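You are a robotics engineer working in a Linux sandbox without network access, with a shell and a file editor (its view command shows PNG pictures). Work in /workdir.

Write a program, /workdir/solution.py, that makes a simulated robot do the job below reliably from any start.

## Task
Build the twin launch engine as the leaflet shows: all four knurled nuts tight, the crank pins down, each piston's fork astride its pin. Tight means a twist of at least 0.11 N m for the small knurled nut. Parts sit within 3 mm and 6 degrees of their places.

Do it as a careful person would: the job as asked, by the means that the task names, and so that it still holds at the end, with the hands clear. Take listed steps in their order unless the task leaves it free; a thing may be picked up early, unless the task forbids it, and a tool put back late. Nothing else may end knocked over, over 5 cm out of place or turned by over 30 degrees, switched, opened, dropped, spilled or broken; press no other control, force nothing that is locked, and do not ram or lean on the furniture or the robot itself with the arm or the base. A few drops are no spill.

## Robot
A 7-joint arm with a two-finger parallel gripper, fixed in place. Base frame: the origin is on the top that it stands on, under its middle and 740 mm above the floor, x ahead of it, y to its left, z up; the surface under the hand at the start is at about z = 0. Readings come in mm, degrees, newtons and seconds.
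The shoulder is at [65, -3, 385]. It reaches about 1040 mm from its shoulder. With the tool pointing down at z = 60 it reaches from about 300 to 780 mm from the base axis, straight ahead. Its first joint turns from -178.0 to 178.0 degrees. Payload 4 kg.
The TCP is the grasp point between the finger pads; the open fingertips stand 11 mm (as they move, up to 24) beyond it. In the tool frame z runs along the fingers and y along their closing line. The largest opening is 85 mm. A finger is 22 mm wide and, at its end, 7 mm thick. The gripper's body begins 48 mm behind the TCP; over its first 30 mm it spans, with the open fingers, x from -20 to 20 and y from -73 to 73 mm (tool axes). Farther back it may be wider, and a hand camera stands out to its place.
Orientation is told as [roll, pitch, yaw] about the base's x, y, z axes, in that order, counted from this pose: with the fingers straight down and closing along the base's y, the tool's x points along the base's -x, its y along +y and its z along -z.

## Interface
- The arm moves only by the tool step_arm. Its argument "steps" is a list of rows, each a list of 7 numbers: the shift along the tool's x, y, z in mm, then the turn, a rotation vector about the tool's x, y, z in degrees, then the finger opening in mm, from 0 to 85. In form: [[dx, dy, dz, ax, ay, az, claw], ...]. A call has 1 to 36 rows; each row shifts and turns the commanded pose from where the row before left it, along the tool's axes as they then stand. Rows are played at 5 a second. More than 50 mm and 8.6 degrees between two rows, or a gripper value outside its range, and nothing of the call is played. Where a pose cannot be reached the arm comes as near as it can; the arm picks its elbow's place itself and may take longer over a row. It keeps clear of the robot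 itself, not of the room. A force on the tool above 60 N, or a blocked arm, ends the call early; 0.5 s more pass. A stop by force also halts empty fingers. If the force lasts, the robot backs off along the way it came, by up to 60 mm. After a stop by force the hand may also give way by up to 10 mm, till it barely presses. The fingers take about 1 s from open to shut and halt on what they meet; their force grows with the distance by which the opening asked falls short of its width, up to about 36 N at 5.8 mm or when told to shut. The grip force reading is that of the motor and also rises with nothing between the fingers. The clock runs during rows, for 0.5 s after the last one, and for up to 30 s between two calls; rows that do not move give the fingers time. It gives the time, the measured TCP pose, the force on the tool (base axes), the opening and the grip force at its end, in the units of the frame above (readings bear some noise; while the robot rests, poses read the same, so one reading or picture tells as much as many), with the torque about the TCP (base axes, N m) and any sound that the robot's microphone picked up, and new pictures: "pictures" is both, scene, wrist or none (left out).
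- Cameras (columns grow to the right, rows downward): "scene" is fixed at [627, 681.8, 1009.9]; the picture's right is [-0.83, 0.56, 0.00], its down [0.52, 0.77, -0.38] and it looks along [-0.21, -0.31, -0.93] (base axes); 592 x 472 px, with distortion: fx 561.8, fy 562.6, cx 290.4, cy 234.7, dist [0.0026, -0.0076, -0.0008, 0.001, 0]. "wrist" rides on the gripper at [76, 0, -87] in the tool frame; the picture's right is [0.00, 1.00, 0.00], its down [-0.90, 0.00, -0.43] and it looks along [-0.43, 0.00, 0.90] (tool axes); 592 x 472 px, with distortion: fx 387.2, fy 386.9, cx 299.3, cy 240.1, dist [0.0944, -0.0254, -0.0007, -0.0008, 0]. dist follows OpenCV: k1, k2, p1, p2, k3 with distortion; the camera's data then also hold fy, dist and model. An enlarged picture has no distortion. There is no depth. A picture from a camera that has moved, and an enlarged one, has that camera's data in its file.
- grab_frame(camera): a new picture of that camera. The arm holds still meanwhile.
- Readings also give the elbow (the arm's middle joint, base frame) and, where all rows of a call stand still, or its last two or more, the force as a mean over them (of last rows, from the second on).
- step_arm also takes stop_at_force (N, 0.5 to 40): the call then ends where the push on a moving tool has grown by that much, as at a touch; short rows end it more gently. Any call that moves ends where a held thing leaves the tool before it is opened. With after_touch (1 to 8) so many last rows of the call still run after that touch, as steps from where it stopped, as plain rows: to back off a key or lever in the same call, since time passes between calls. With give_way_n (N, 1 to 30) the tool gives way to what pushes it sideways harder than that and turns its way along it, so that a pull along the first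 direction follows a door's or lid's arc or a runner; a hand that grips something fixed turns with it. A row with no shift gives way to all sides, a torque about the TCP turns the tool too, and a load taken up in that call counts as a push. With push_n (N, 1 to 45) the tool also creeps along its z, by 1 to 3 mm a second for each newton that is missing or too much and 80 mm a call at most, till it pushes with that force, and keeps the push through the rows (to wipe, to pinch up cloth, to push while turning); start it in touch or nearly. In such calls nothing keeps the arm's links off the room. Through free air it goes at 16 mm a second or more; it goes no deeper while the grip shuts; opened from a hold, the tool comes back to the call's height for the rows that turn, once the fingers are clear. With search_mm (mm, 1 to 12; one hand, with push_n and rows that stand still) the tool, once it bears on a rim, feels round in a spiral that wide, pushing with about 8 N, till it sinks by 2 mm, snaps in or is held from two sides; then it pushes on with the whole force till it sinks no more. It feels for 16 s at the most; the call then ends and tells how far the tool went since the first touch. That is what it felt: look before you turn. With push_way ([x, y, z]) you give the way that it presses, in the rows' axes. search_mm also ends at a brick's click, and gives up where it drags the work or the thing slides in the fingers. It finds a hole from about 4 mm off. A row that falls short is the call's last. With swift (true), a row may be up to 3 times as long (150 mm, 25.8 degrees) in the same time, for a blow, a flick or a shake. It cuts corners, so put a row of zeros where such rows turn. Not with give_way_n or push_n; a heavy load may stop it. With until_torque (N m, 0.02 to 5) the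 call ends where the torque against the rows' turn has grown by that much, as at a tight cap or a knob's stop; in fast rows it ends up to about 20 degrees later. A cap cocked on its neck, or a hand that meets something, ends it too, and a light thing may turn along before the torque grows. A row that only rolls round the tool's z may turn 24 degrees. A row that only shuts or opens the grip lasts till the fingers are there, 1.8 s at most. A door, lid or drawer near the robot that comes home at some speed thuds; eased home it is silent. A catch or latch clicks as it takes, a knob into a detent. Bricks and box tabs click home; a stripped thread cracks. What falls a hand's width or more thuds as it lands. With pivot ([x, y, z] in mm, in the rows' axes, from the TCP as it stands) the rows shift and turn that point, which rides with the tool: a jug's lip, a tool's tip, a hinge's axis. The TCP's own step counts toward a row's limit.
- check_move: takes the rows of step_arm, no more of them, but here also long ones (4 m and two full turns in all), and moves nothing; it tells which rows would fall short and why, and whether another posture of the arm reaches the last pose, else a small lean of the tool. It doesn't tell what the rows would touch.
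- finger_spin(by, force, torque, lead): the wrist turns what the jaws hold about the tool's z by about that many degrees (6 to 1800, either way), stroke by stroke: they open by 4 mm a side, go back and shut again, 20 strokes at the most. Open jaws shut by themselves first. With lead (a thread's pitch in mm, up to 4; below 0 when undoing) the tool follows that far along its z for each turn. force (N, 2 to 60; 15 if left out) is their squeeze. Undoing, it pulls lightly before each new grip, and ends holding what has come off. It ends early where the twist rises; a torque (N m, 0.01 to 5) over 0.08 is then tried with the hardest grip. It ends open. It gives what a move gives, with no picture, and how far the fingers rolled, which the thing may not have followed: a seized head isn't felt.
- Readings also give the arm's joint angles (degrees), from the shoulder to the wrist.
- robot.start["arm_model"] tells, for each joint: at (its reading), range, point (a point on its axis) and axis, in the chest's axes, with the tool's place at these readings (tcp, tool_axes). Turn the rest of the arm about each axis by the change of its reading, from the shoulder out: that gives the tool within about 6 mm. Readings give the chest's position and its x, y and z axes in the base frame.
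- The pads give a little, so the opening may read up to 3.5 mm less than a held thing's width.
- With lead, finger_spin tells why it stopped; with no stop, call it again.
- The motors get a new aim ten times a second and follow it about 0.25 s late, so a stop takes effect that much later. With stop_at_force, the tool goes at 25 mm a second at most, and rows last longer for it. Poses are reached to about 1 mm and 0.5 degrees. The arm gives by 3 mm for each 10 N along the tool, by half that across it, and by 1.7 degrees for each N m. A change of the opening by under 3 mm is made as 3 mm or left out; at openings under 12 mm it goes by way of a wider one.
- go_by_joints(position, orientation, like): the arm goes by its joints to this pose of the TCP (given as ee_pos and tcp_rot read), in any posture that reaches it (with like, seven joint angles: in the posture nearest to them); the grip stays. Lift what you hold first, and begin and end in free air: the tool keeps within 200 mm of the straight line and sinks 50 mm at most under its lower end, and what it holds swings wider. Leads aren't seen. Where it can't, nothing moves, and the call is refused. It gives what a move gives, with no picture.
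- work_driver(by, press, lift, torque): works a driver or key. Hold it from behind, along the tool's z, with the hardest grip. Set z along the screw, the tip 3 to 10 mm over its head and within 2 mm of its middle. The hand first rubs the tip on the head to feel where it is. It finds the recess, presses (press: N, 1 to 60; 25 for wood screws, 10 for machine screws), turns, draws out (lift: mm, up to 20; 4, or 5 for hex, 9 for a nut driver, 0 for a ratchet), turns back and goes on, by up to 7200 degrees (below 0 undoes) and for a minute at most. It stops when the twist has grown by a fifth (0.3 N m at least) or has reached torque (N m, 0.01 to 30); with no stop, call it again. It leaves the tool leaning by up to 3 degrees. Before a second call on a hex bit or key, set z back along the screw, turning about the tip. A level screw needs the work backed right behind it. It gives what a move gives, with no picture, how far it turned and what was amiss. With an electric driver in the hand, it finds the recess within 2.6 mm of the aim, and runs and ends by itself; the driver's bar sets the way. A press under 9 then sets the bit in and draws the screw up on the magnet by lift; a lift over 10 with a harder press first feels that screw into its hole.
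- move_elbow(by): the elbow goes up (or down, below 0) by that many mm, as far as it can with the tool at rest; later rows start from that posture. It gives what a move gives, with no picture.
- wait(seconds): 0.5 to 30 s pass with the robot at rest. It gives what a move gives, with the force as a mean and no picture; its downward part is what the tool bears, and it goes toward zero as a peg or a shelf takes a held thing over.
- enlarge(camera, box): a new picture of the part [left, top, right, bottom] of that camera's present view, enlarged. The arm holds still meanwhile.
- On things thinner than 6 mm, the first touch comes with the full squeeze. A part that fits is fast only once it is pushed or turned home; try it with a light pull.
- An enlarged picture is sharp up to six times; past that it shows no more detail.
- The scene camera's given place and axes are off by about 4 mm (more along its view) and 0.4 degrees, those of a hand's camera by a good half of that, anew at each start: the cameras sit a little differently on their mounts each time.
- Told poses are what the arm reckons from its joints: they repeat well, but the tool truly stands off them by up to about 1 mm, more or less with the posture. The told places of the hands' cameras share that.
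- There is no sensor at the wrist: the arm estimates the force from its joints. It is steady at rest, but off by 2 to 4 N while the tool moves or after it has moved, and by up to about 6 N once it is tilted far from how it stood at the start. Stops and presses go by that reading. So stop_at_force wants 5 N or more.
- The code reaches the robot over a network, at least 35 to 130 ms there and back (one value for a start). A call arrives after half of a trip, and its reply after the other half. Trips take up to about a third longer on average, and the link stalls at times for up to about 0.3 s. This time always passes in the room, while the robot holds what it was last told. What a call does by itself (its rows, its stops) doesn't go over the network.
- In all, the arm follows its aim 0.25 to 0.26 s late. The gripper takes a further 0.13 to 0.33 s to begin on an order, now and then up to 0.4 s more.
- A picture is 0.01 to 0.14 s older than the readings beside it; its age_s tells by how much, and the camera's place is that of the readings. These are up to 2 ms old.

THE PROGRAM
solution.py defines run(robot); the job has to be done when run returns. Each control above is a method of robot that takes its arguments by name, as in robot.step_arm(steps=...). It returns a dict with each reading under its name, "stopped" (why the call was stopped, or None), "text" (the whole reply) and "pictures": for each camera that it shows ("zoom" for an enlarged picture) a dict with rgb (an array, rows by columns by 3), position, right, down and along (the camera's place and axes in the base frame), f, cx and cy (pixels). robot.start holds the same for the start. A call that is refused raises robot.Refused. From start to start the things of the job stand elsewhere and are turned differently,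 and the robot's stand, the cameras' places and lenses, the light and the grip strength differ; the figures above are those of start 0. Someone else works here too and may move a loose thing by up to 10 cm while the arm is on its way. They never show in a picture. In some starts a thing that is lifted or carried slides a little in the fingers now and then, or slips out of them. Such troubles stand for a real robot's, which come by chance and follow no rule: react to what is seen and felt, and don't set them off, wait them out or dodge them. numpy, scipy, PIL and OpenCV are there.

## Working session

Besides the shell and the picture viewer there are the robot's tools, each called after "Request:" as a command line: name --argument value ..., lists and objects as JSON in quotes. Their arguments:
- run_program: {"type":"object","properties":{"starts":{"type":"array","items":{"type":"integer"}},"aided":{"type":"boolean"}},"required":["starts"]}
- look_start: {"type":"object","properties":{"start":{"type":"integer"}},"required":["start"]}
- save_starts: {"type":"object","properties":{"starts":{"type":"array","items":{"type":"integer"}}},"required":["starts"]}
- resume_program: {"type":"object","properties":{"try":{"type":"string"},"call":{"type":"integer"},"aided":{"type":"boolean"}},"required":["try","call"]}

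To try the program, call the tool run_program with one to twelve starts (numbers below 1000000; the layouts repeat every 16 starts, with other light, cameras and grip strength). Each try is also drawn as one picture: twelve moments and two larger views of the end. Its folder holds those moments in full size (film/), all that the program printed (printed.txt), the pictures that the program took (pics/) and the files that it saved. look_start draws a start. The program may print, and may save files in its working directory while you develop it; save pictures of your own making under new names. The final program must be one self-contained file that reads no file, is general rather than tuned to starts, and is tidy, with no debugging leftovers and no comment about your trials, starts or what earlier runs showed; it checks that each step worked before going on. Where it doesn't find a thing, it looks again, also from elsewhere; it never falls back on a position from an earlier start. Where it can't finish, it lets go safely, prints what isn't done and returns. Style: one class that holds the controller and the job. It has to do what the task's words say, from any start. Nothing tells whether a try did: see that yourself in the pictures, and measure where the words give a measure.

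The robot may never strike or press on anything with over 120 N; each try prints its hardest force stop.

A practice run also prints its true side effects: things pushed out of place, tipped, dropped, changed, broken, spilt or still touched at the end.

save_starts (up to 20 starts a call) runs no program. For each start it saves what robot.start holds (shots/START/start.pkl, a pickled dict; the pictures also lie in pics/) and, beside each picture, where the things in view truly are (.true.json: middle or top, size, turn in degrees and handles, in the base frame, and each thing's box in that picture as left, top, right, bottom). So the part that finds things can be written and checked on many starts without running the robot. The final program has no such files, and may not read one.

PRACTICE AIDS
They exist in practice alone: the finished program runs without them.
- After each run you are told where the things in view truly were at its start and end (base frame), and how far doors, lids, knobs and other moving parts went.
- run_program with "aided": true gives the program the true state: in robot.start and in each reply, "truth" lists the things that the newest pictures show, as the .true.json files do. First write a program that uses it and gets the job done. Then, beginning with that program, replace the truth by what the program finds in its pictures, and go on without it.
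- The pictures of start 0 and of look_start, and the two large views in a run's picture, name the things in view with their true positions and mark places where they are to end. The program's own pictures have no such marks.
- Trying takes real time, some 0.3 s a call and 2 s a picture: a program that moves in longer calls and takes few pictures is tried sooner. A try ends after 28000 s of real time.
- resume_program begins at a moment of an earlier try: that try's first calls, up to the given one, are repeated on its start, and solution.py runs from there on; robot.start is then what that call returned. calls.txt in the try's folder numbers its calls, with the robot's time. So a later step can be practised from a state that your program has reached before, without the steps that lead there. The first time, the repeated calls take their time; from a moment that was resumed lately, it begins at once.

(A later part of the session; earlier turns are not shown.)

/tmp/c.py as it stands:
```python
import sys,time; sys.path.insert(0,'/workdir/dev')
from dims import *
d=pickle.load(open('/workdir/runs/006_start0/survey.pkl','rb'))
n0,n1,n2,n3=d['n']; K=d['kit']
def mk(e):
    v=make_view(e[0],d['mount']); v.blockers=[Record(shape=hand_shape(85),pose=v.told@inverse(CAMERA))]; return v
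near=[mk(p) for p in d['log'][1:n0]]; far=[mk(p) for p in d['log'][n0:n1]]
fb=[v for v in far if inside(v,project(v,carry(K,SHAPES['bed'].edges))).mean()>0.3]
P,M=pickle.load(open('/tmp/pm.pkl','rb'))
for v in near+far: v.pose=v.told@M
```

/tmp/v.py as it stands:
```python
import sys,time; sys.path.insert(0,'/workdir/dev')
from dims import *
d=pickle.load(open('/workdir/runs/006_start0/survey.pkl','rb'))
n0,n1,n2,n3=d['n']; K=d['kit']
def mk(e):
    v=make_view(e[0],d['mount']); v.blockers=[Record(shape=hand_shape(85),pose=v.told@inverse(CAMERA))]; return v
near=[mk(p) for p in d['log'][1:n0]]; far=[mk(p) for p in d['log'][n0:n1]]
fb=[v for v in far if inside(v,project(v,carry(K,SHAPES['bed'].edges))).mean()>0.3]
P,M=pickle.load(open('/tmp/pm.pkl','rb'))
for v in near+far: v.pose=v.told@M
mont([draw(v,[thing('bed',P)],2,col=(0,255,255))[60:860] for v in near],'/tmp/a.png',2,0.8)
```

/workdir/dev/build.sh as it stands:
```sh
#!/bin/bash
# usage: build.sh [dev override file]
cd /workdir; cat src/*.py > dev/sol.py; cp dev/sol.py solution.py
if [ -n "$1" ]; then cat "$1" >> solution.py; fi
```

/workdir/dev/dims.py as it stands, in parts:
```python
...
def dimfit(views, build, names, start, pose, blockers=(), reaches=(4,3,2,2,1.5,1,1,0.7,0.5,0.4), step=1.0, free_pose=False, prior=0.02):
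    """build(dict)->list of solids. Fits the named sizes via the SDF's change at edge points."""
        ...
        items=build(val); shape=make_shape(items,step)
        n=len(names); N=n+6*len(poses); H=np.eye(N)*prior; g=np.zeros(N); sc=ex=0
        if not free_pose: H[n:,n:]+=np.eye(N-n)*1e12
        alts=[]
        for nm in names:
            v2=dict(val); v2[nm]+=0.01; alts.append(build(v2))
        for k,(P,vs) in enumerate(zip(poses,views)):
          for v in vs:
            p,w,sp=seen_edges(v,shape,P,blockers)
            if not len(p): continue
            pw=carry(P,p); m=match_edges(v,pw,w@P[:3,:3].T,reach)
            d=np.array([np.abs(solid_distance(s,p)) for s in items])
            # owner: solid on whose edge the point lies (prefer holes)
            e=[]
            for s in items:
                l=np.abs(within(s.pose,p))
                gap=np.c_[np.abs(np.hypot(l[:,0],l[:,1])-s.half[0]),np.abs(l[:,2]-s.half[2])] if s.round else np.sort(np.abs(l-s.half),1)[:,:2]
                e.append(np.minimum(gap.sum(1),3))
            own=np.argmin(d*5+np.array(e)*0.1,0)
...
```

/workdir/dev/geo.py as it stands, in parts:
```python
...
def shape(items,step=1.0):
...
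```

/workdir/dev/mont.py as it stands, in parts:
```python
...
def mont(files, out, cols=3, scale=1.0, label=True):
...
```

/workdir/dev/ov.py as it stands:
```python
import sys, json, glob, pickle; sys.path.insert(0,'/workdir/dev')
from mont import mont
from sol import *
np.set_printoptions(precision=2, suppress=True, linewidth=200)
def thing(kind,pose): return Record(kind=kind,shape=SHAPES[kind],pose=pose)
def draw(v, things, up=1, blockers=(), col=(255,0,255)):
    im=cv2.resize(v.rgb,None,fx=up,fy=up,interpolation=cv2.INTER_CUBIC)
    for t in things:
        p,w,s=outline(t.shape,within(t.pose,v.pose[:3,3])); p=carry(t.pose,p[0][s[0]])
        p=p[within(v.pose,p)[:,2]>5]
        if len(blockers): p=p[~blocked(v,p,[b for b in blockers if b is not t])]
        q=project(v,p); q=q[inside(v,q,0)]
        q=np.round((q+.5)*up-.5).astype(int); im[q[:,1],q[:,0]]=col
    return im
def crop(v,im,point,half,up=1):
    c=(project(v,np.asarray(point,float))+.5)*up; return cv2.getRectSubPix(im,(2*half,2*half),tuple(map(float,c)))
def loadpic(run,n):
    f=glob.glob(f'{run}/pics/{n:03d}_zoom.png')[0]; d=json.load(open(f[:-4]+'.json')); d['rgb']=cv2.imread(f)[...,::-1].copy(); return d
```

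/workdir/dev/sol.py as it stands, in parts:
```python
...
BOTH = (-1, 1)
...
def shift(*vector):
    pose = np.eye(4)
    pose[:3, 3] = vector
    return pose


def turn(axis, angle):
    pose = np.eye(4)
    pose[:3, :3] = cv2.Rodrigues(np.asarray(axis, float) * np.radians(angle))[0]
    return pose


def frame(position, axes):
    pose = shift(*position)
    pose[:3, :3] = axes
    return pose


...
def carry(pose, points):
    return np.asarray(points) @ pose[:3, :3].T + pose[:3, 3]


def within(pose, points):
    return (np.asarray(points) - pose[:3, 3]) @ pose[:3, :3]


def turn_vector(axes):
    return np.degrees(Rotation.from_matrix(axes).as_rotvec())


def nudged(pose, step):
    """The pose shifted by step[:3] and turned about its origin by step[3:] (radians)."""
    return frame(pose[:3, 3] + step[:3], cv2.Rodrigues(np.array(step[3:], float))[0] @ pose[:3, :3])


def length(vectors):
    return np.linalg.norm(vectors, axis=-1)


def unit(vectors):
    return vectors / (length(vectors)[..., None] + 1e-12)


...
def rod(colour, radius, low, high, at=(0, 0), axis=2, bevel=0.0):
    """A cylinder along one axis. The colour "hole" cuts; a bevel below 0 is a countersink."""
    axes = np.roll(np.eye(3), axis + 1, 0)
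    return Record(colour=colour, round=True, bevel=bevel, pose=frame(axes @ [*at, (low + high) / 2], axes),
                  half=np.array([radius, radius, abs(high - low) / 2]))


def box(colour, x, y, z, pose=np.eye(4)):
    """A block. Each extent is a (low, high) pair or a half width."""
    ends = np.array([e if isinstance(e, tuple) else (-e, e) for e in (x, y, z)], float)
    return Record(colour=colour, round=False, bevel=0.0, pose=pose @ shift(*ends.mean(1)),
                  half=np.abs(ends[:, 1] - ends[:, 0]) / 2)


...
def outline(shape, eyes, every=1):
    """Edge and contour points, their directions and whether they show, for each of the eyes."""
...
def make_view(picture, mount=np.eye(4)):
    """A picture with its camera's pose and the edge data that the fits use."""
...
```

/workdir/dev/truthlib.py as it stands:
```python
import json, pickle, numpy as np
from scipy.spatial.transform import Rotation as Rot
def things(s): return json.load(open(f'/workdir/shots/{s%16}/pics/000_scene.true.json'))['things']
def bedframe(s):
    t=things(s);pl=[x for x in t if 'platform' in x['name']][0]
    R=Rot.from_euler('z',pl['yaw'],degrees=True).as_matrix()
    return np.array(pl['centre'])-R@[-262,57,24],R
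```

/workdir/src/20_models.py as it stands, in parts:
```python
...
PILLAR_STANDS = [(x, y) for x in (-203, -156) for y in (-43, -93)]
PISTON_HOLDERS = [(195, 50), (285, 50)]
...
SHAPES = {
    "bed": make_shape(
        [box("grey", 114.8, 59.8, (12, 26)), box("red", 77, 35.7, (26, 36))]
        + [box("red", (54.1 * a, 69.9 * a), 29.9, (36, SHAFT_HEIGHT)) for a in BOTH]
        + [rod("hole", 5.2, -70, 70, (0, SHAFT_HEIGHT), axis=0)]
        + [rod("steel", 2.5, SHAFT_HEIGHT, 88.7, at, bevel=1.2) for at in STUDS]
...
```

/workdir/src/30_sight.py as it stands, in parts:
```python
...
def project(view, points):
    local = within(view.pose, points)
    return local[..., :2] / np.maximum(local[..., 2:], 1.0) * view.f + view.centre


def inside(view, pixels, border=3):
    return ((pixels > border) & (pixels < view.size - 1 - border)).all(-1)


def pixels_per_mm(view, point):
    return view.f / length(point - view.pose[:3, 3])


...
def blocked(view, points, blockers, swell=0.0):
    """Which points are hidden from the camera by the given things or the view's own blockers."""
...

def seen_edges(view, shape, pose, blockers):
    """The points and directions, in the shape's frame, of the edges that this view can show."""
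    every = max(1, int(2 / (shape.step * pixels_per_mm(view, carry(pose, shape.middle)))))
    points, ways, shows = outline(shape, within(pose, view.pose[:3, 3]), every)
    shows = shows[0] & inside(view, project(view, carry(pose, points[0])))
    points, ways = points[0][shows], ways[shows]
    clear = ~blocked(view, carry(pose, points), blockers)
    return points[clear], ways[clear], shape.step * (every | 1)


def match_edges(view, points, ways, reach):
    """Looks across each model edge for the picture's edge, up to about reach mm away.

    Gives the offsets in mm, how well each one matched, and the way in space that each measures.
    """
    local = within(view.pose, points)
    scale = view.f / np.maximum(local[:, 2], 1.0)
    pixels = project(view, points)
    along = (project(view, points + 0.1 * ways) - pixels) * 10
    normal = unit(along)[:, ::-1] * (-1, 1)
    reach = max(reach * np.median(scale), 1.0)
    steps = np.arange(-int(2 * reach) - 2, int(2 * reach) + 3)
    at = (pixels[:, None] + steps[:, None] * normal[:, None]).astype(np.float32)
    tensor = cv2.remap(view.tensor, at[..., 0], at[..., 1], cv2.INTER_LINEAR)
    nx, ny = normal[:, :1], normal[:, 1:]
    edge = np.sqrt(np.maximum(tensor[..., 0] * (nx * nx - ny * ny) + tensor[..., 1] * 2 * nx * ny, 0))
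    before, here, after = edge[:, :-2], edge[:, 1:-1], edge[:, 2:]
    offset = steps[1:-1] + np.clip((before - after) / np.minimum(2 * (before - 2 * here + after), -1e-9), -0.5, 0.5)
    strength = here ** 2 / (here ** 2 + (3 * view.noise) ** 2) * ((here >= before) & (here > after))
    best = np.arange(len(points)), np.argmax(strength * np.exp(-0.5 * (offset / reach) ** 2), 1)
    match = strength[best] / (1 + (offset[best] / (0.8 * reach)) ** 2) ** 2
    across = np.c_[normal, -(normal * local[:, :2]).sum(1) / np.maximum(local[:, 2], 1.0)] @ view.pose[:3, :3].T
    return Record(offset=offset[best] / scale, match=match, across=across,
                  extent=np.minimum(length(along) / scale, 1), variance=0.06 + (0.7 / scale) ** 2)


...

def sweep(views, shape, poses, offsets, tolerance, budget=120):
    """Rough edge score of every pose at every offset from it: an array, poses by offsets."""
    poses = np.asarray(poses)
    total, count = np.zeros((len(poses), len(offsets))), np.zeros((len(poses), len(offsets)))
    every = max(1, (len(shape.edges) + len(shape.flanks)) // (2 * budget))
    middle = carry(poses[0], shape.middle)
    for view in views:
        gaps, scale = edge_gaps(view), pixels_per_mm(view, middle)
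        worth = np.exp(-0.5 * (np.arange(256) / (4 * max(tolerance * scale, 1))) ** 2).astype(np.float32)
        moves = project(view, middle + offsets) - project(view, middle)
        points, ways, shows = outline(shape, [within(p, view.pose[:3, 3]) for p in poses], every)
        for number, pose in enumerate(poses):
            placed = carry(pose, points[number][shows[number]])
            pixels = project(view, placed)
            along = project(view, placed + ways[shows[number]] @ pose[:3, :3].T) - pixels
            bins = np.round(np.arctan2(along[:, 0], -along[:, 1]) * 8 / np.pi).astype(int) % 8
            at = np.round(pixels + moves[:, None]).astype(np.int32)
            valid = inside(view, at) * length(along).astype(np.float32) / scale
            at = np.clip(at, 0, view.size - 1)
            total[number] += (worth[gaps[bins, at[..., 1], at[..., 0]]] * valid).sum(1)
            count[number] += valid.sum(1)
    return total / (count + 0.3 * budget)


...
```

View /tmp/a.png

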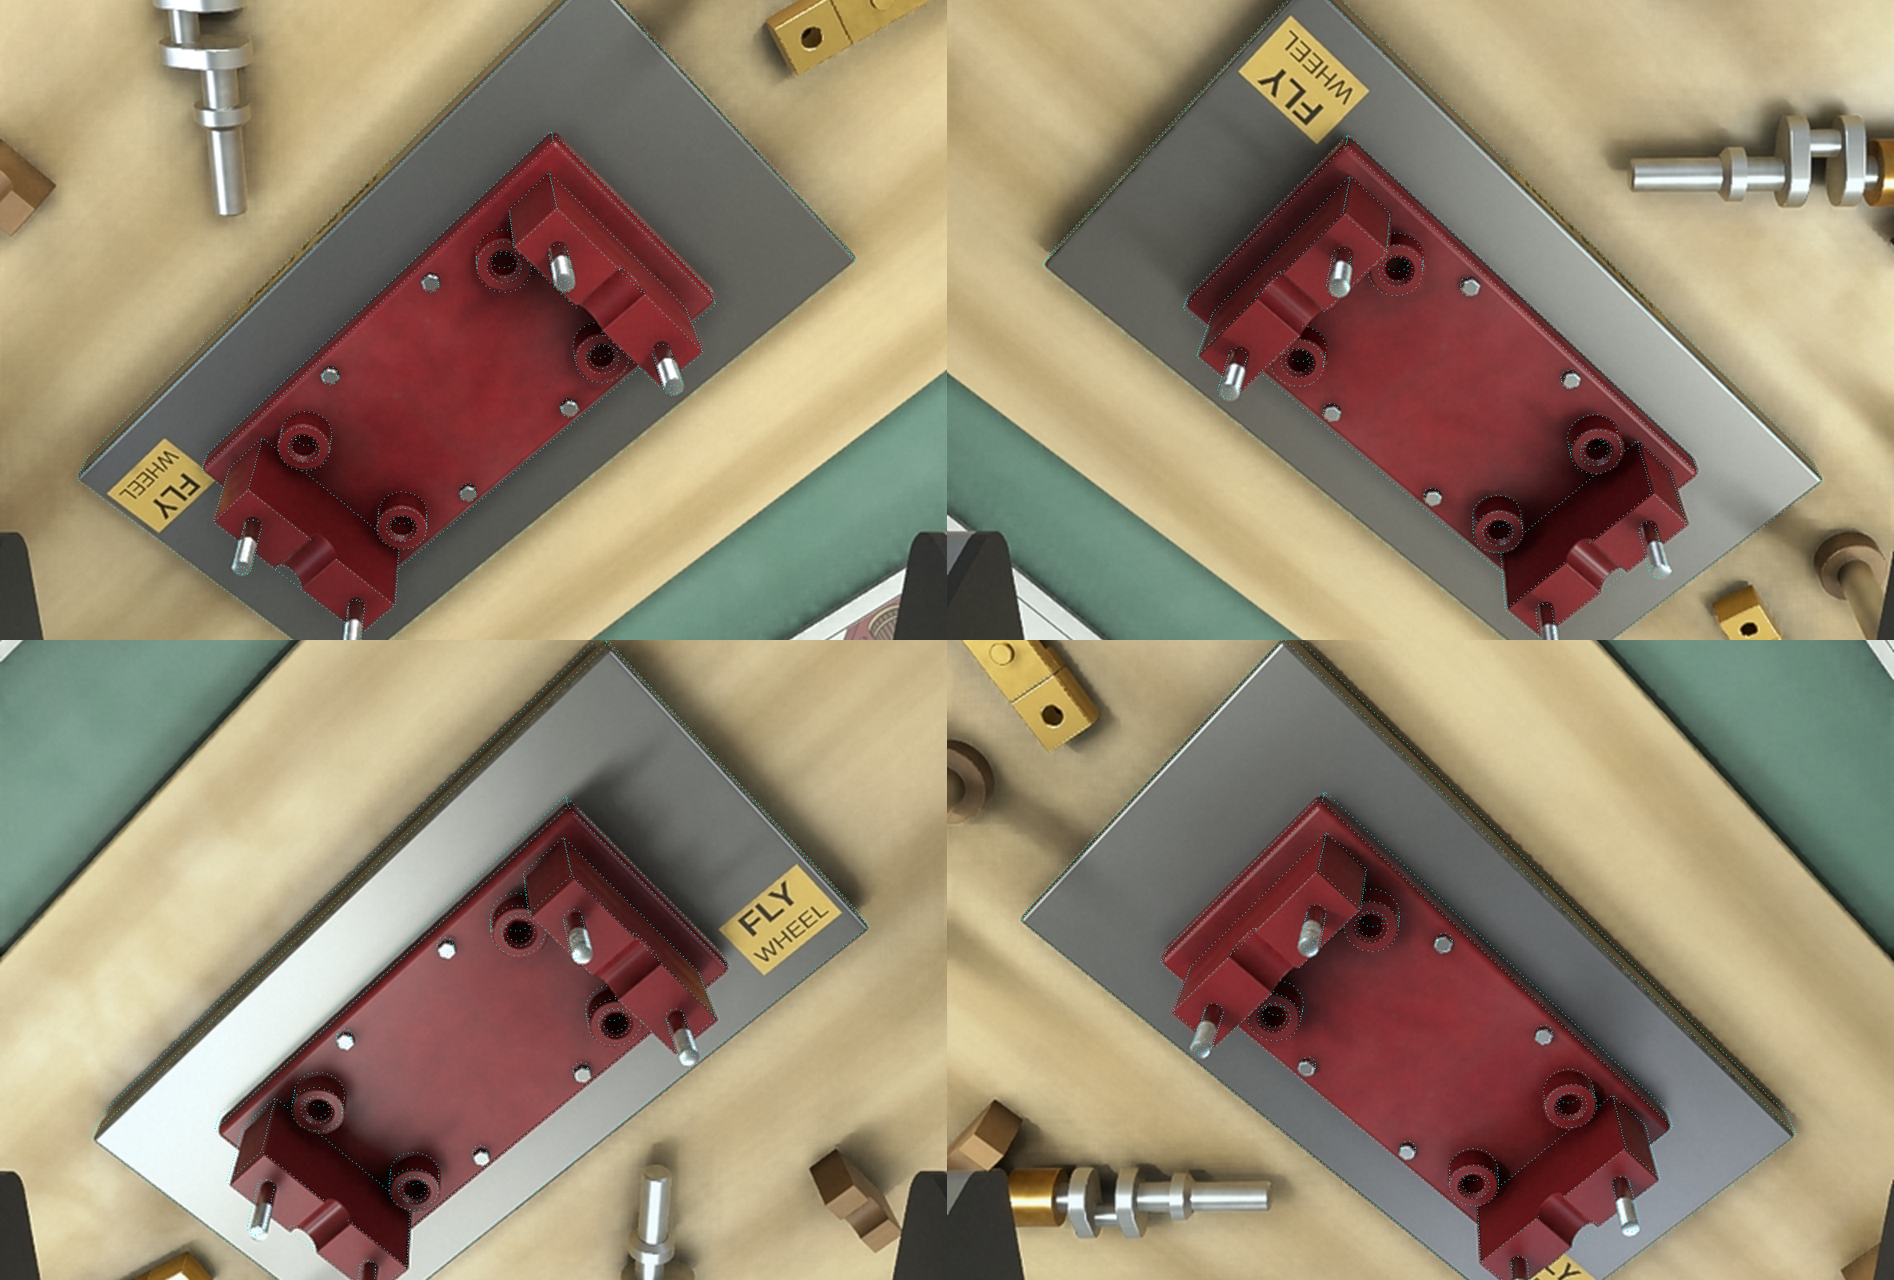

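```bash
cd /workdir; python - <<'EOF'
s=open('src/30_sight.py').read()
a=s.index("def match_edges("); b=s.index("def sweep(")
new='''def find_edges(view, points, ways, spacing, reach):
    """Looks across each model edge, up to about reach mm, for the picture's three likeliest edges.

    Gives their offsets in mm and strengths, and the way in space that the offsets measure.
    """
    local = within(view.pose, points)
    scale = view.f / np.maximum(local[:, 2], 1.0)
    pixels = project(view, points)
    along = (project(view, points + 0.1 * ways) - pixels) * 10
    normal = unit(along)[:, ::-1] * (-1, 1)
    reach = max(reach * np.median(scale), 1.5)
    steps = np.arange(-int(1.6 * reach) - 2, int(1.6 * reach) + 3)
    at = (pixels[:, None] + steps[:, None] * normal[:, None]).astype(np.float32)
    tensor = cv2.remap(view.tensor, at[..., 0], at[..., 1], cv2.INTER_LINEAR)
    nx, ny = normal[:, :1], normal[:, 1:]
    edge = np.sqrt(np.maximum(tensor[..., 0] * (nx * nx - ny * ny) + tensor[..., 1] * 2 * nx * ny, 0))
    before, here, after = edge[:, :-2], edge[:, 1:-1], edge[:, 2:]
    offset = steps[1:-1] + np.clip((before - after) / np.minimum(2 * (before - 2 * here + after), -1e-9), -0.5, 0.5)
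    contrast = np.maximum(here - 1.5 * view.noise, 0) * ((here >= before) & (here > after))
    strength = contrast / (contrast + 0.25)
    best = np.arange(len(points))[:, None], np.argsort(-strength / (1 + (offset / reach) ** 2), 1)[:, :3]
    across = np.c_[normal, -(normal * local[:, :2]).sum(1) / np.maximum(local[:, 2], 1.0)] @ view.pose[:3, :3].T
    return Record(offset=offset[best] / scale[:, None], strength=strength[best], across=across @ np.eye(3),
                  extent=spacing * np.minimum(length(along) / scale, 1), blur=np.hypot(0.25, 0.7 / scale))


def best_step(rows, found, prior, strayed, reach):
    """The change of the unknowns that lays most model edges on found ones, tried from many sides.

    Each row tells how an edge point moves across its edge with the unknowns.
    """
    offset, strength, extent, blur = (np.concatenate([getattr(f, name) for f in found])
                                      for name in ("offset", "strength", "extent", "blur"))
    scatter = np.linalg.inv(rows.T @ (rows * extent[:, None]) / (extent.sum() + 1) * 5 / reach ** 2 + prior)
    steps = np.random.default_rng(0).normal(size=(1 if reach < 0.5 else 16, len(prior)))
    steps = steps @ np.linalg.cholesky(scatter).T * (np.arange(len(steps)) > 0)[:, None]
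    for width in reach * np.array([0.6, 0.45, 0.35, 0.25, 0.2, 0.15, 0.15]):
        miss = offset - (steps @ rows.T)[..., None]
        match = strength / (1 + miss ** 2 / (2 * blur ** 2 + width ** 2)[:, None]) ** 2
        share = match ** 3
        miss, match = (miss * share).sum(2) / (share.sum(2) + 1e-30), match.max(2)
        weight = match * extent / blur ** 2
        normal = (rows.T * weight[:, None]) @ rows + prior
        pull = (weight * miss) @ rows - (steps + strayed) @ prior
        steps = steps + np.linalg.solve(normal, pull[..., None])[..., 0]
    best = np.argmax(match @ extent - 0.25 * ((steps + strayed) @ prior * (steps + strayed)).sum(1))
    return Record(step=steps[best], score=match[best] @ extent / (extent.sum() + 10), extent=extent.sum(),
                  information=normal[best])


def leeway(position, tilt, axes=np.eye(3)):
    """A prior for fit(): how far (mm, degrees) a pose may stray along and about the given axes."""
    spreads = np.r_[np.broadcast_to(position, 3), np.radians(np.broadcast_to(tilt, 3))]
    both = np.kron(np.eye(2), axes)
    return both @ np.diag(spreads ** -2.0) @ both.T


FREE, LEVEL = leeway(10, 30), leeway(10, (0.02, 0.02, 30))
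COARSE, FINE = (4, 2, 1, 0.4), (1.5, 0.8, 0.4)


def fit(views, shape, start, blockers=(), prior=FREE, reaches=FINE):
    """Moves a shape till its edges lie on the pictures' edges."""
    result = Record(pose=start, score=0.0, extent=0.0, information=prior)
    for reach in reaches:
        pose, rows, found = result.pose, [], []
        for view in views:
            points, ways, spacing = seen_edges(view, shape, pose, blockers, reach)
            if len(points):
                found.append(find_edges(view, points, ways, spacing, reach))
                rows.append(np.c_[found[-1].across, np.cross(points - pose[:3, 3], found[-1].across)])
        if rows:
            strayed = np.r_[pose[:3, 3] - start[:3, 3], np.radians(turn_vector(pose[:3, :3] @ start[:3, :3].T))]
            result = best_step(np.vstack(rows), found, prior, strayed, reach)
            result.pose = nudged(pose, result.step)
    return result


def calibrate(views, shape, pose, blockers=()):
    """Fits a level shape and the hand camera's seat on its mount to views from several sides."""
    unknowns = np.zeros(12 + 3 * len(views))
    prior = np.diag(np.r_[4, 4, 0.3, 1e-4, 1e-4, 0.02, [2.0] * 3, [0.004] * 3, [0.25] * 3 * len(views)] ** -2)
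    for reach in (5, 4, 3, 2, 1, 0.4):
        placed, mount = nudged(pose, unknowns[:6]), nudged(np.eye(4), unknowns[6:12])
        rows, found = [], []
        for number, view in enumerate(views):
            own = slice(12 + 3 * number, 15 + 3 * number)
            view.pose = view.told @ mount
            points, ways, spacing = seen_edges(view, shape, shift(*unknowns[own]) @ placed, blockers, 2 * reach)
            if len(points):
                found.append(find_edges(view, points, ways, spacing, reach))
                across = found[-1].across
                local = across @ view.pose[:3, :3]
                rows.append(np.zeros((len(points), len(unknowns))))
                rows[-1][:, :12] = np.c_[across, np.cross(points - placed[:3, 3], across),
                                         -local, -np.cross(within(view.pose, points), local)]
                rows[-1][:, own] = across
        result = best_step(np.vstack(rows), found, prior, unknowns, reach)
        unknowns += result.step
    result.pose, result.mount = nudged(pose, unknowns[:6]), nudged(np.eye(4), unknowns[6:12])
    for view in views:
        view.pose = view.told @ result.mount
    return result


'''
s=s[:a]+new.replace(" @ np.eye(3),\n                  extent",",\n                  extent")+s[b:]
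a=s.index("def seen_edges("); b=s.index("def find_edges(")
s=s[:a]+'''def seen_edges(view, shape, pose, blockers, spacing=0.0):
    """The points, directions and spacing of the shape's edges that this view can show."""
    spacing = max(spacing, 2 / pixels_per_mm(view, carry(pose, shape.middle)))
    every = int(spacing / shape.step) | 1
    points, ways, shows = outline(shape, within(pose, view.pose[:3, 3]), every)
    points, ways = carry(pose, points[shows]), ways[shows[0]] @ pose[:3, :3].T
    shows = inside(view, project(view, points))
    shows[shows] = ~blocked(view, points[shows], blockers)
    return points[shows], ways[shows], shape.step * every


'''+s[b:]
open('src/30_sight.py','w').write(s)
s=open('dev/dims.py').read()
s=s.replace("p,w,sp=seen_edges(v,shape,P,blockers)","pw,w,sp=seen_edges(v,shape,P,blockers)").replace("if not len(p): continue","if not len(pw): continue")
s=s.replace("pw=carry(P,p); m=match_edges(v,pw,w@P[:3,:3].T,reach)","p=within(P,pw); m=find_edges(v,pw,w,sp,reach); mm=m.strength/(1+m.offset**2/(2*m.blur**2+(reach*.6)**2)[:,None])**2; ii=np.arange(len(p)),mm.argmax(1); m.offset=m.offset[ii]; m.match=mm[ii]; m.variance=m.blur**2; sp=1")
open('dev/dims.py','w').write(s)
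EOF
dev/build.sh
cat /tmp/c.py > /tmp/v.py; cat >> /tmp/v.py <<'EOF'
rng=np.random.default_rng(1)
for k in range(4):
    K2=shift(*rng.normal(size=2)*3,0)@P@turn(Z,rng.normal()*0.7); K2[2,3]=0
    for name,vs in (('near',near),('all',near+fb)):
        t=time.time(); r=calibrate(vs,SHAPES['bed'],K2); print(name,K2[:2,3],r.pose[:3,3],turn_vector(r.pose[:3,:3])[2].round(2),r.mount[:3,3],turn_vector(r.mount[:3,:3]),round(r.score,3),round(time.time()-t,1))
P,M=r.pose,r.mount
for v in far: v.pose=v.told@M
for v in near+fb:
    t=time.time();f=fit([v],SHAPES['bed'],P,prior=leeway(3,0.01),reaches=COARSE); print(within(P,f.pose[:3,3]),round(f.score,2),round(time.time()-t,2))
pickle.dump((P,M),open('/tmp/pm.pkl','wb'))
EOF
python /tmp/v.py
```

```text
near [426.11 272.05] [425.26 270.57  -0.09] 179.81 [-0.93 -0.82 -4.57] [0.05 0.15 0.11] 0.477 0.7
all [426.11 272.05] [425.31 270.46   0.13] -179.87 [-1.46 -0.52 -4.04] [ 0.03  0.24 -0.18] 0.46 2.0
near [421.16 272.3 ] [425.26 270.56  -0.09] 179.82 [-0.93 -0.84 -4.54] [0.04 0.15 0.11] 0.478 0.6
all [421.16 272.3 ] [425.   270.24  -0.27] 179.94 [-1.07 -0.37 -3.67] [0.06 0.17 0.01] 0.454 2.0
near [423.46 271.33] [425.25 270.57  -0.09] 179.81 [-0.93 -0.81 -4.57] [0.05 0.15 0.11] 0.477 0.5
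all [423.46 271.33] [425.29 270.2   -0.23] 179.97 [-0.85 -0.69 -3.8 ] [ 0.05  0.16 -0.03] 0.471 2.1
near [425.95 269.67] [425.25 270.57  -0.09] 179.81 [-0.95 -0.82 -4.57] [0.05 0.15 0.11] 0.477 0.6
all [425.95 269.67] [425.29 270.2   -0.23] 179.97 [-0.83 -0.69 -3.81] [ 0.05  0.16 -0.03] 0.471 2.1
[-0.38 -0.06  0.41] 0.51 0.11
[-0.08  0.17  0.08] 0.52 0.12
[-0.28 -1.04 -1.05] 0.45 0.12
[ 0.86 -0.63 -1.38] 0.43 0.11
[ 0.09  0.19 -0.53] 0.46 0.08
[ 0.07  0.32 -0.01] 0.44 0.1
[-0.2   0.96  2.  ] 0.48 0.06
[-0.11 -0.15 -0.78] 0.45 0.08
[ 0.3  -0.32  0.78] 0.55 0.07
[ 0.12  0.42 -1.16] 0.49 0.07
[ 0.07 -0.14  1.1 ] 0.46 0.08
[ 0.4  -0.06  0.69] 0.46 0.11
```

```bash
cd /workdir; cat /tmp/c.py > /tmp/v.py; cat >> /tmp/v.py <<'EOF'
out=[]
def show(sh,pt,ks):
    for k in ks:
        v=far[k]; out.append(crop(v,draw(v,[Record(shape=sh,pose=P)],3,col=(0,0,255)),carry(P,pt),160,3))
dimfit(far,lambda p:[box('wood',(p['a'],p['b']),(p['c'],p['d']),(0,12))],'abcd',dict(a=-370,b=370,c=-190,d=120),P,step=3)
dimfit(near,lambda p:[box('wood',(p['a'],p['b']),(p['c'],p['d']),(25.9,26))],'abcd',dict(a=83,b=111,c=-55,d=-29),P,blockers=[thing('bed',P)],reaches=(5,5,4,4,3,3,2,1,.5))
_,sh,_=dimfit(far,lambda p:[box("block", p['w'], (p['a']*a, p['b']*a), (12, p['h']), shift(p['x'],p['y'],0)) for a in BOTH]+[box("block", (p['c']*a, p['d']*a), p['l'], (12, p['g']), shift(p['x'],p['y'],0)) for a in BOTH],'xywabhcdlg',dict(x=171,y=-140,w=13,a=20,b=28,h=20,c=11,d=15,l=14,g=22),P,step=.5,reaches=(2,2,1.5,1,1,1,.7,.5))
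show(sh,(170,-140,15),(10,4))
_,sh,_=dimfit(far,lambda p:[box("block", (p['a']*a, p['b']*a), p['w'], (12, p['h']), shift(p['x'],p['y'],0)) for a in BOTH]+[rod('hole',p['r'],-70+p['x'],70+p['x'],(p['y'],p['h']),axis=0)],'xyabwhr',dict(x=-12,y=-140,a=56,b=68,w=14,h=34,r=5.2),P,step=.5,reaches=(2,2,1.5,1,1,1,.7,.5))
show(sh,(50,-140,25),(10,4))
_,sh,_=dimfit(far,lambda p:[box("block", (p['a']*a, p['b']*a), p['w'], (12, 19), shift(-262,57,0)) for a in BOTH],'abw',dict(a=46,b=54,w=34),P,step=.5,blockers=[thing('platform',P@shift(-262,57,24))],reaches=(2,2,1.5,1,1,1,.7,.5))
show(sh,(-310,57,20),(1,15)); show(sh,(-212,57,20),(1,13))
_,sh,_=dimfit(far,lambda p:[box("block", p['a'], p['b'], (12, p['h']), shift(*at, 0)) for at in PISTON_HOLDERS]+[box("hole", p['c'], p['d'], (12, p['h']), shift(*at, 0)) for at in PISTON_HOLDERS],'abhcd',dict(a=11.7,b=17.3,h=32,c=3.7,d=9.2),P,step=.5,reaches=(2,2,1.5,1,1,1,.7,.5))
show(sh,(195,50,25),(11,5))
_,sh,_=dimfit(far,lambda p:[rod("block", p['r'],12,p['h'],at) for at in PILLAR_STANDS],'rh',dict(r=11.7,h=21),P,step=.5,blockers=[thing('pillar',P@shift(*at,60.5)) for at in PILLAR_STANDS],reaches=(2,2,1.5,1,1,1,.7,.5))
show(sh,(-156,-93,20),(2,12))
mont(out,'/tmp/a.png',6,1)
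EOF
python /tmp/v.py
```

```text
a=-369.56(0.02) b=369.99(0.02) c=-190.20(0.01) d=120.59(0.01) score 0.61
a=82.23(0.05) b=112.62(0.04) c=-59.78(0.04) d=-26.97(0.04) score 0.57
x=170.11(0.03) y=-139.57(0.06) w=13.73(0.09) a=19.80(0.09) b=26.55(0.07) h=20.25(0.21) c=11.82(0.06) d=15.52(0.05) l=13.91(0.16) g=23.41(0.24) score 0.21
x=-12.04(0.03) y=-140.18(0.04) a=56.20(0.05) b=67.91(0.04) w=14.12(0.04) h=33.73(0.13) r=5.20(7.07) score 0.49
a=46.40(0.07) b=53.34(0.06) w=33.80(0.05) score 0.33
a=12.76(0.02) b=17.20(0.03) h=32.33(0.10) c=3.81(0.05) d=9.44(0.05) score 0.35
r=11.63(0.02) h=21.35(0.11) score 0.42
```

View /tmp/a.png

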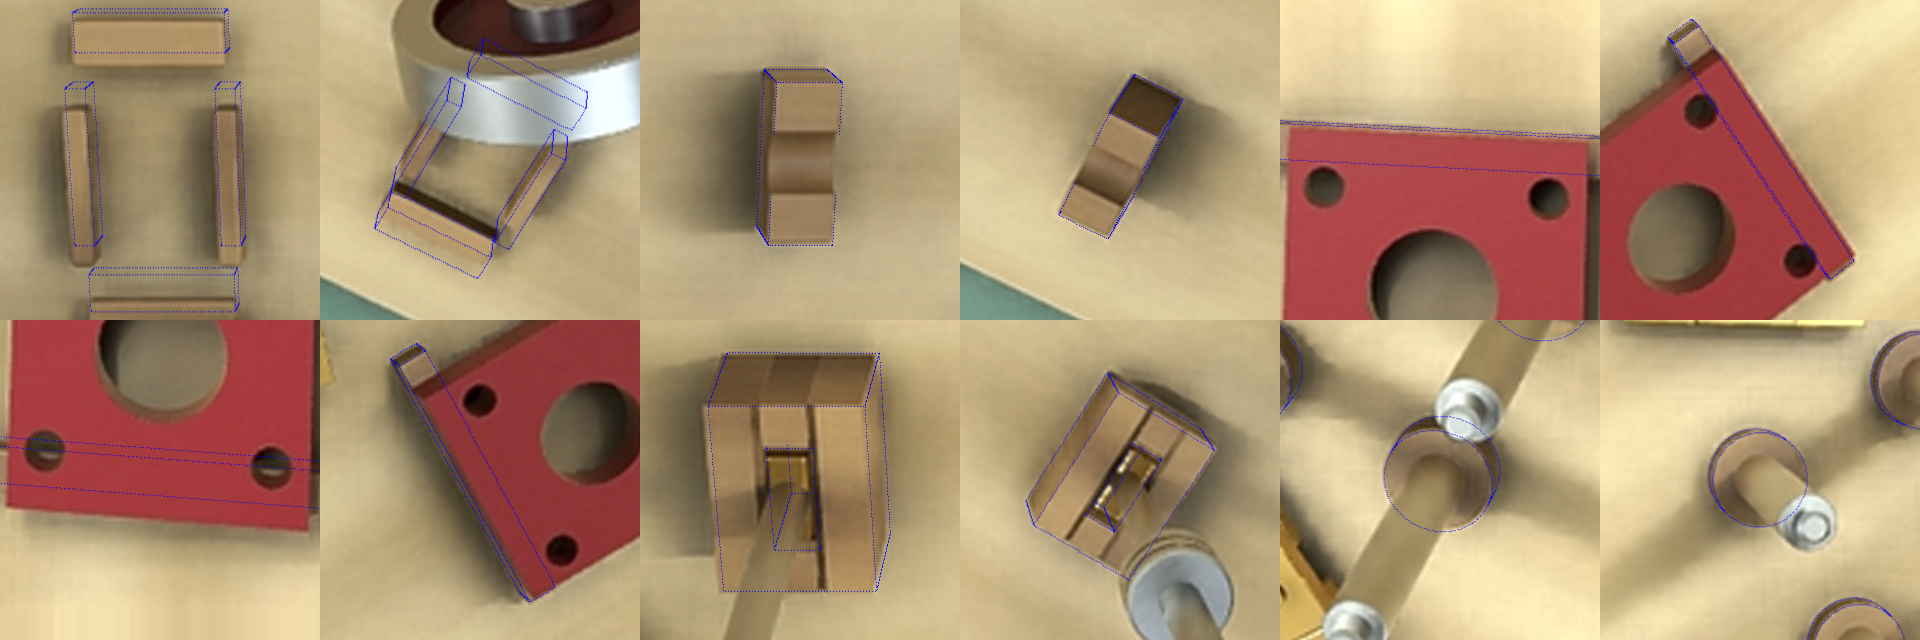

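```bash
cd /workdir; cat /tmp/c.py > /tmp/v.py; cat >> /tmp/v.py <<'EOF'
_,sh,_=dimfit(far,lambda p:[box("block", p['w'], (p['a']*a, p['b']*a), (12, p['h']), shift(p['x'],p['y'],0)) for a in BOTH]+[box("block", (p['c']*a, p['d']*a), p['l'], (12, p['g']), shift(p['x'],p['y'],0)) for a in BOTH],'xywabhcdlg',dict(x=170,y=-140,w=13.5,a=23,b=31,h=18,c=11.5,d=15.5,l=14,g=20),P,step=.5,reaches=(2,2,1.5,1,1,1,.7,.5))
from truthlib import *
ims=[]
for s in range(16):
    st=pickle.load(open(f'shots/{s}/start.pkl','rb')); v=make_view(st['pictures']['scene']); p,R=bedframe(s)
    ims.append(draw(v,[thing('leaflet',frame(p,R)@shift(-20,170,0)),thing('stand',np.eye(4))],1,col=(255,0,0)))
mont(ims,'/tmp/a.png',4,0.8)
EOF
python /tmp/v.py
```

```text
x=170.02(0.03) y=-139.69(0.04) w=13.12(0.12) a=24.78(0.06) b=30.14(0.07) h=17.34(0.18) c=11.91(0.05) d=15.63(0.05) l=13.82(0.16) g=23.63(0.24) score 0.22
```

View /tmp/a.png

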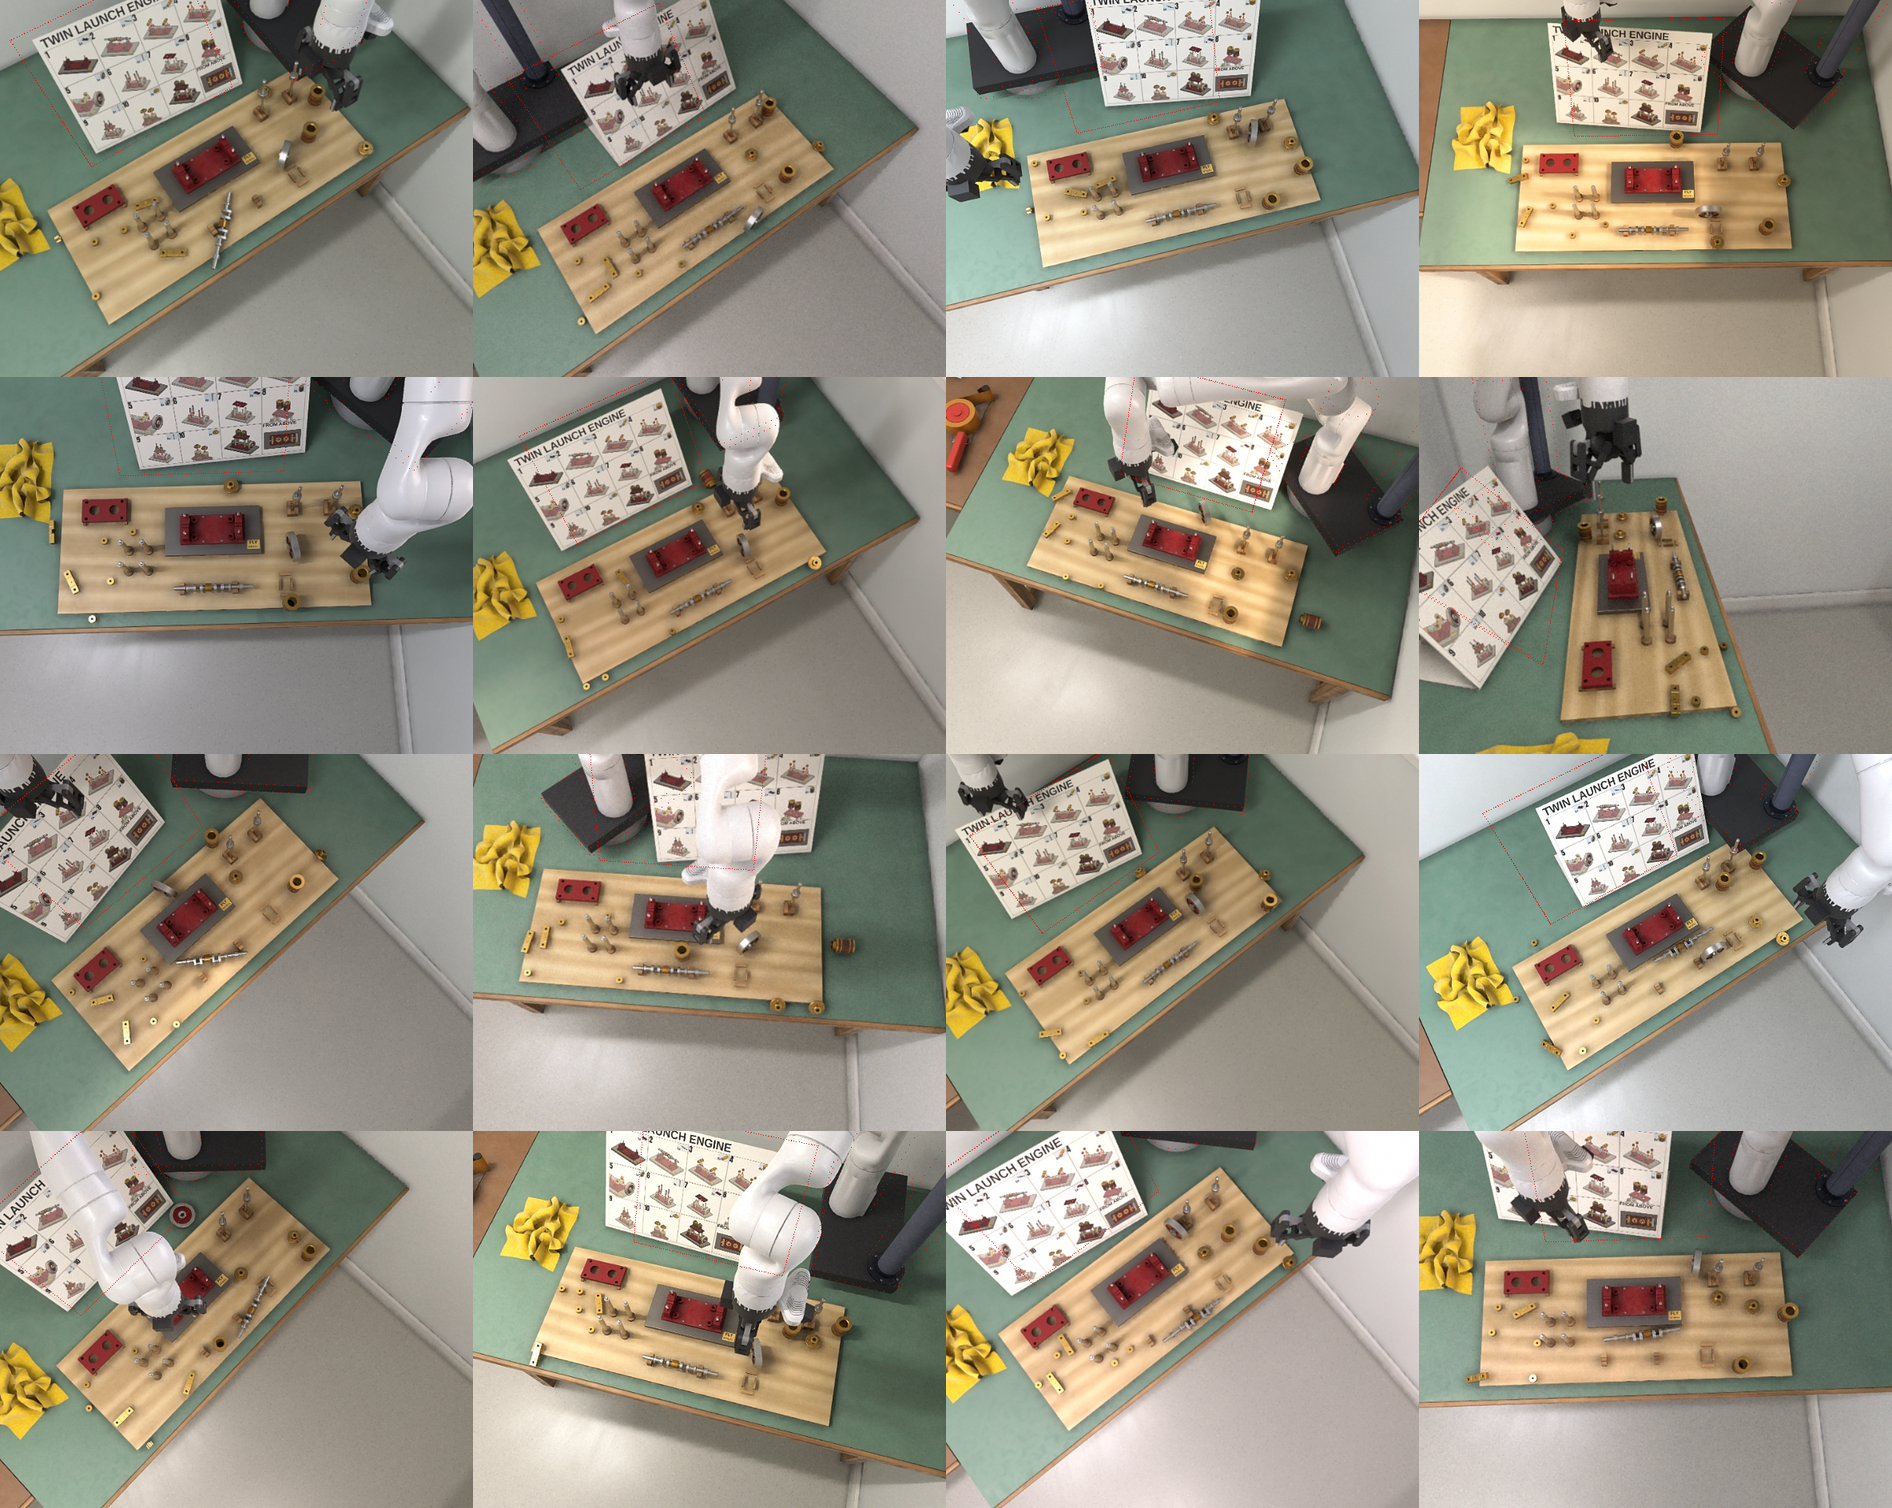

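```bash
cd /workdir; cat > /tmp/v.py <<'EOF'
import sys; sys.path.insert(0,'/workdir/dev')
from dims import *
from truthlib import *
from scipy.optimize import least_squares
def tothing(k,p): return Record(kind=k,shape=SHAPES[k],pose=p)
# corners picked from the montage (scale .8): foot-left, foot-right, top-right, top-left
C={5:[(559-473,549-377),(693-473,487-377),(659-473,389-377),(507-473,458-377)],0:[(97,152),(243,85),None,(34,37)],3:[(1556-1419,123),(1706-1419,132),(1713-1419,33),(1546-1419,23)],10:[(1010-946,917-754),(1142-946,853-754),(1106-946,760-754),(954-946,827-754)]}
V={s:make_view(pickle.load(open(f'shots/{s}/start.pkl','rb'))['pictures']['scene']) for s in C}
def res(x):
    w,h,sl=x[:3]; r=[]
    for i,s in enumerate(C):
        p,R=bedframe(s); T=frame(p,R)@shift(*x[3+3*i:5+3*i],0)@turn(Z,x[5+3*i])@turn(X,sl)
        q=project(V[s],carry(T,[[-w,0,0],[w,0,0],[w,h,0],[-w,h,0]]))
        for a,b in zip(q,C[s]):
            if b: r+=list(a-np.array(b)/.8)
    return r
o=least_squares(res,[210,330,50]+[0,170,0]*4); print(o.x,np.abs(o.fun).max())
EOF
python /tmp/v.py
```

```text
[213.26 298.58  57.04 -69.28 178.47  -0.15  10.58 180.03  -5.72 -67.83 195.16  -4.28 -65.2  233.8   -9.6 ] 5.143238812617369
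```

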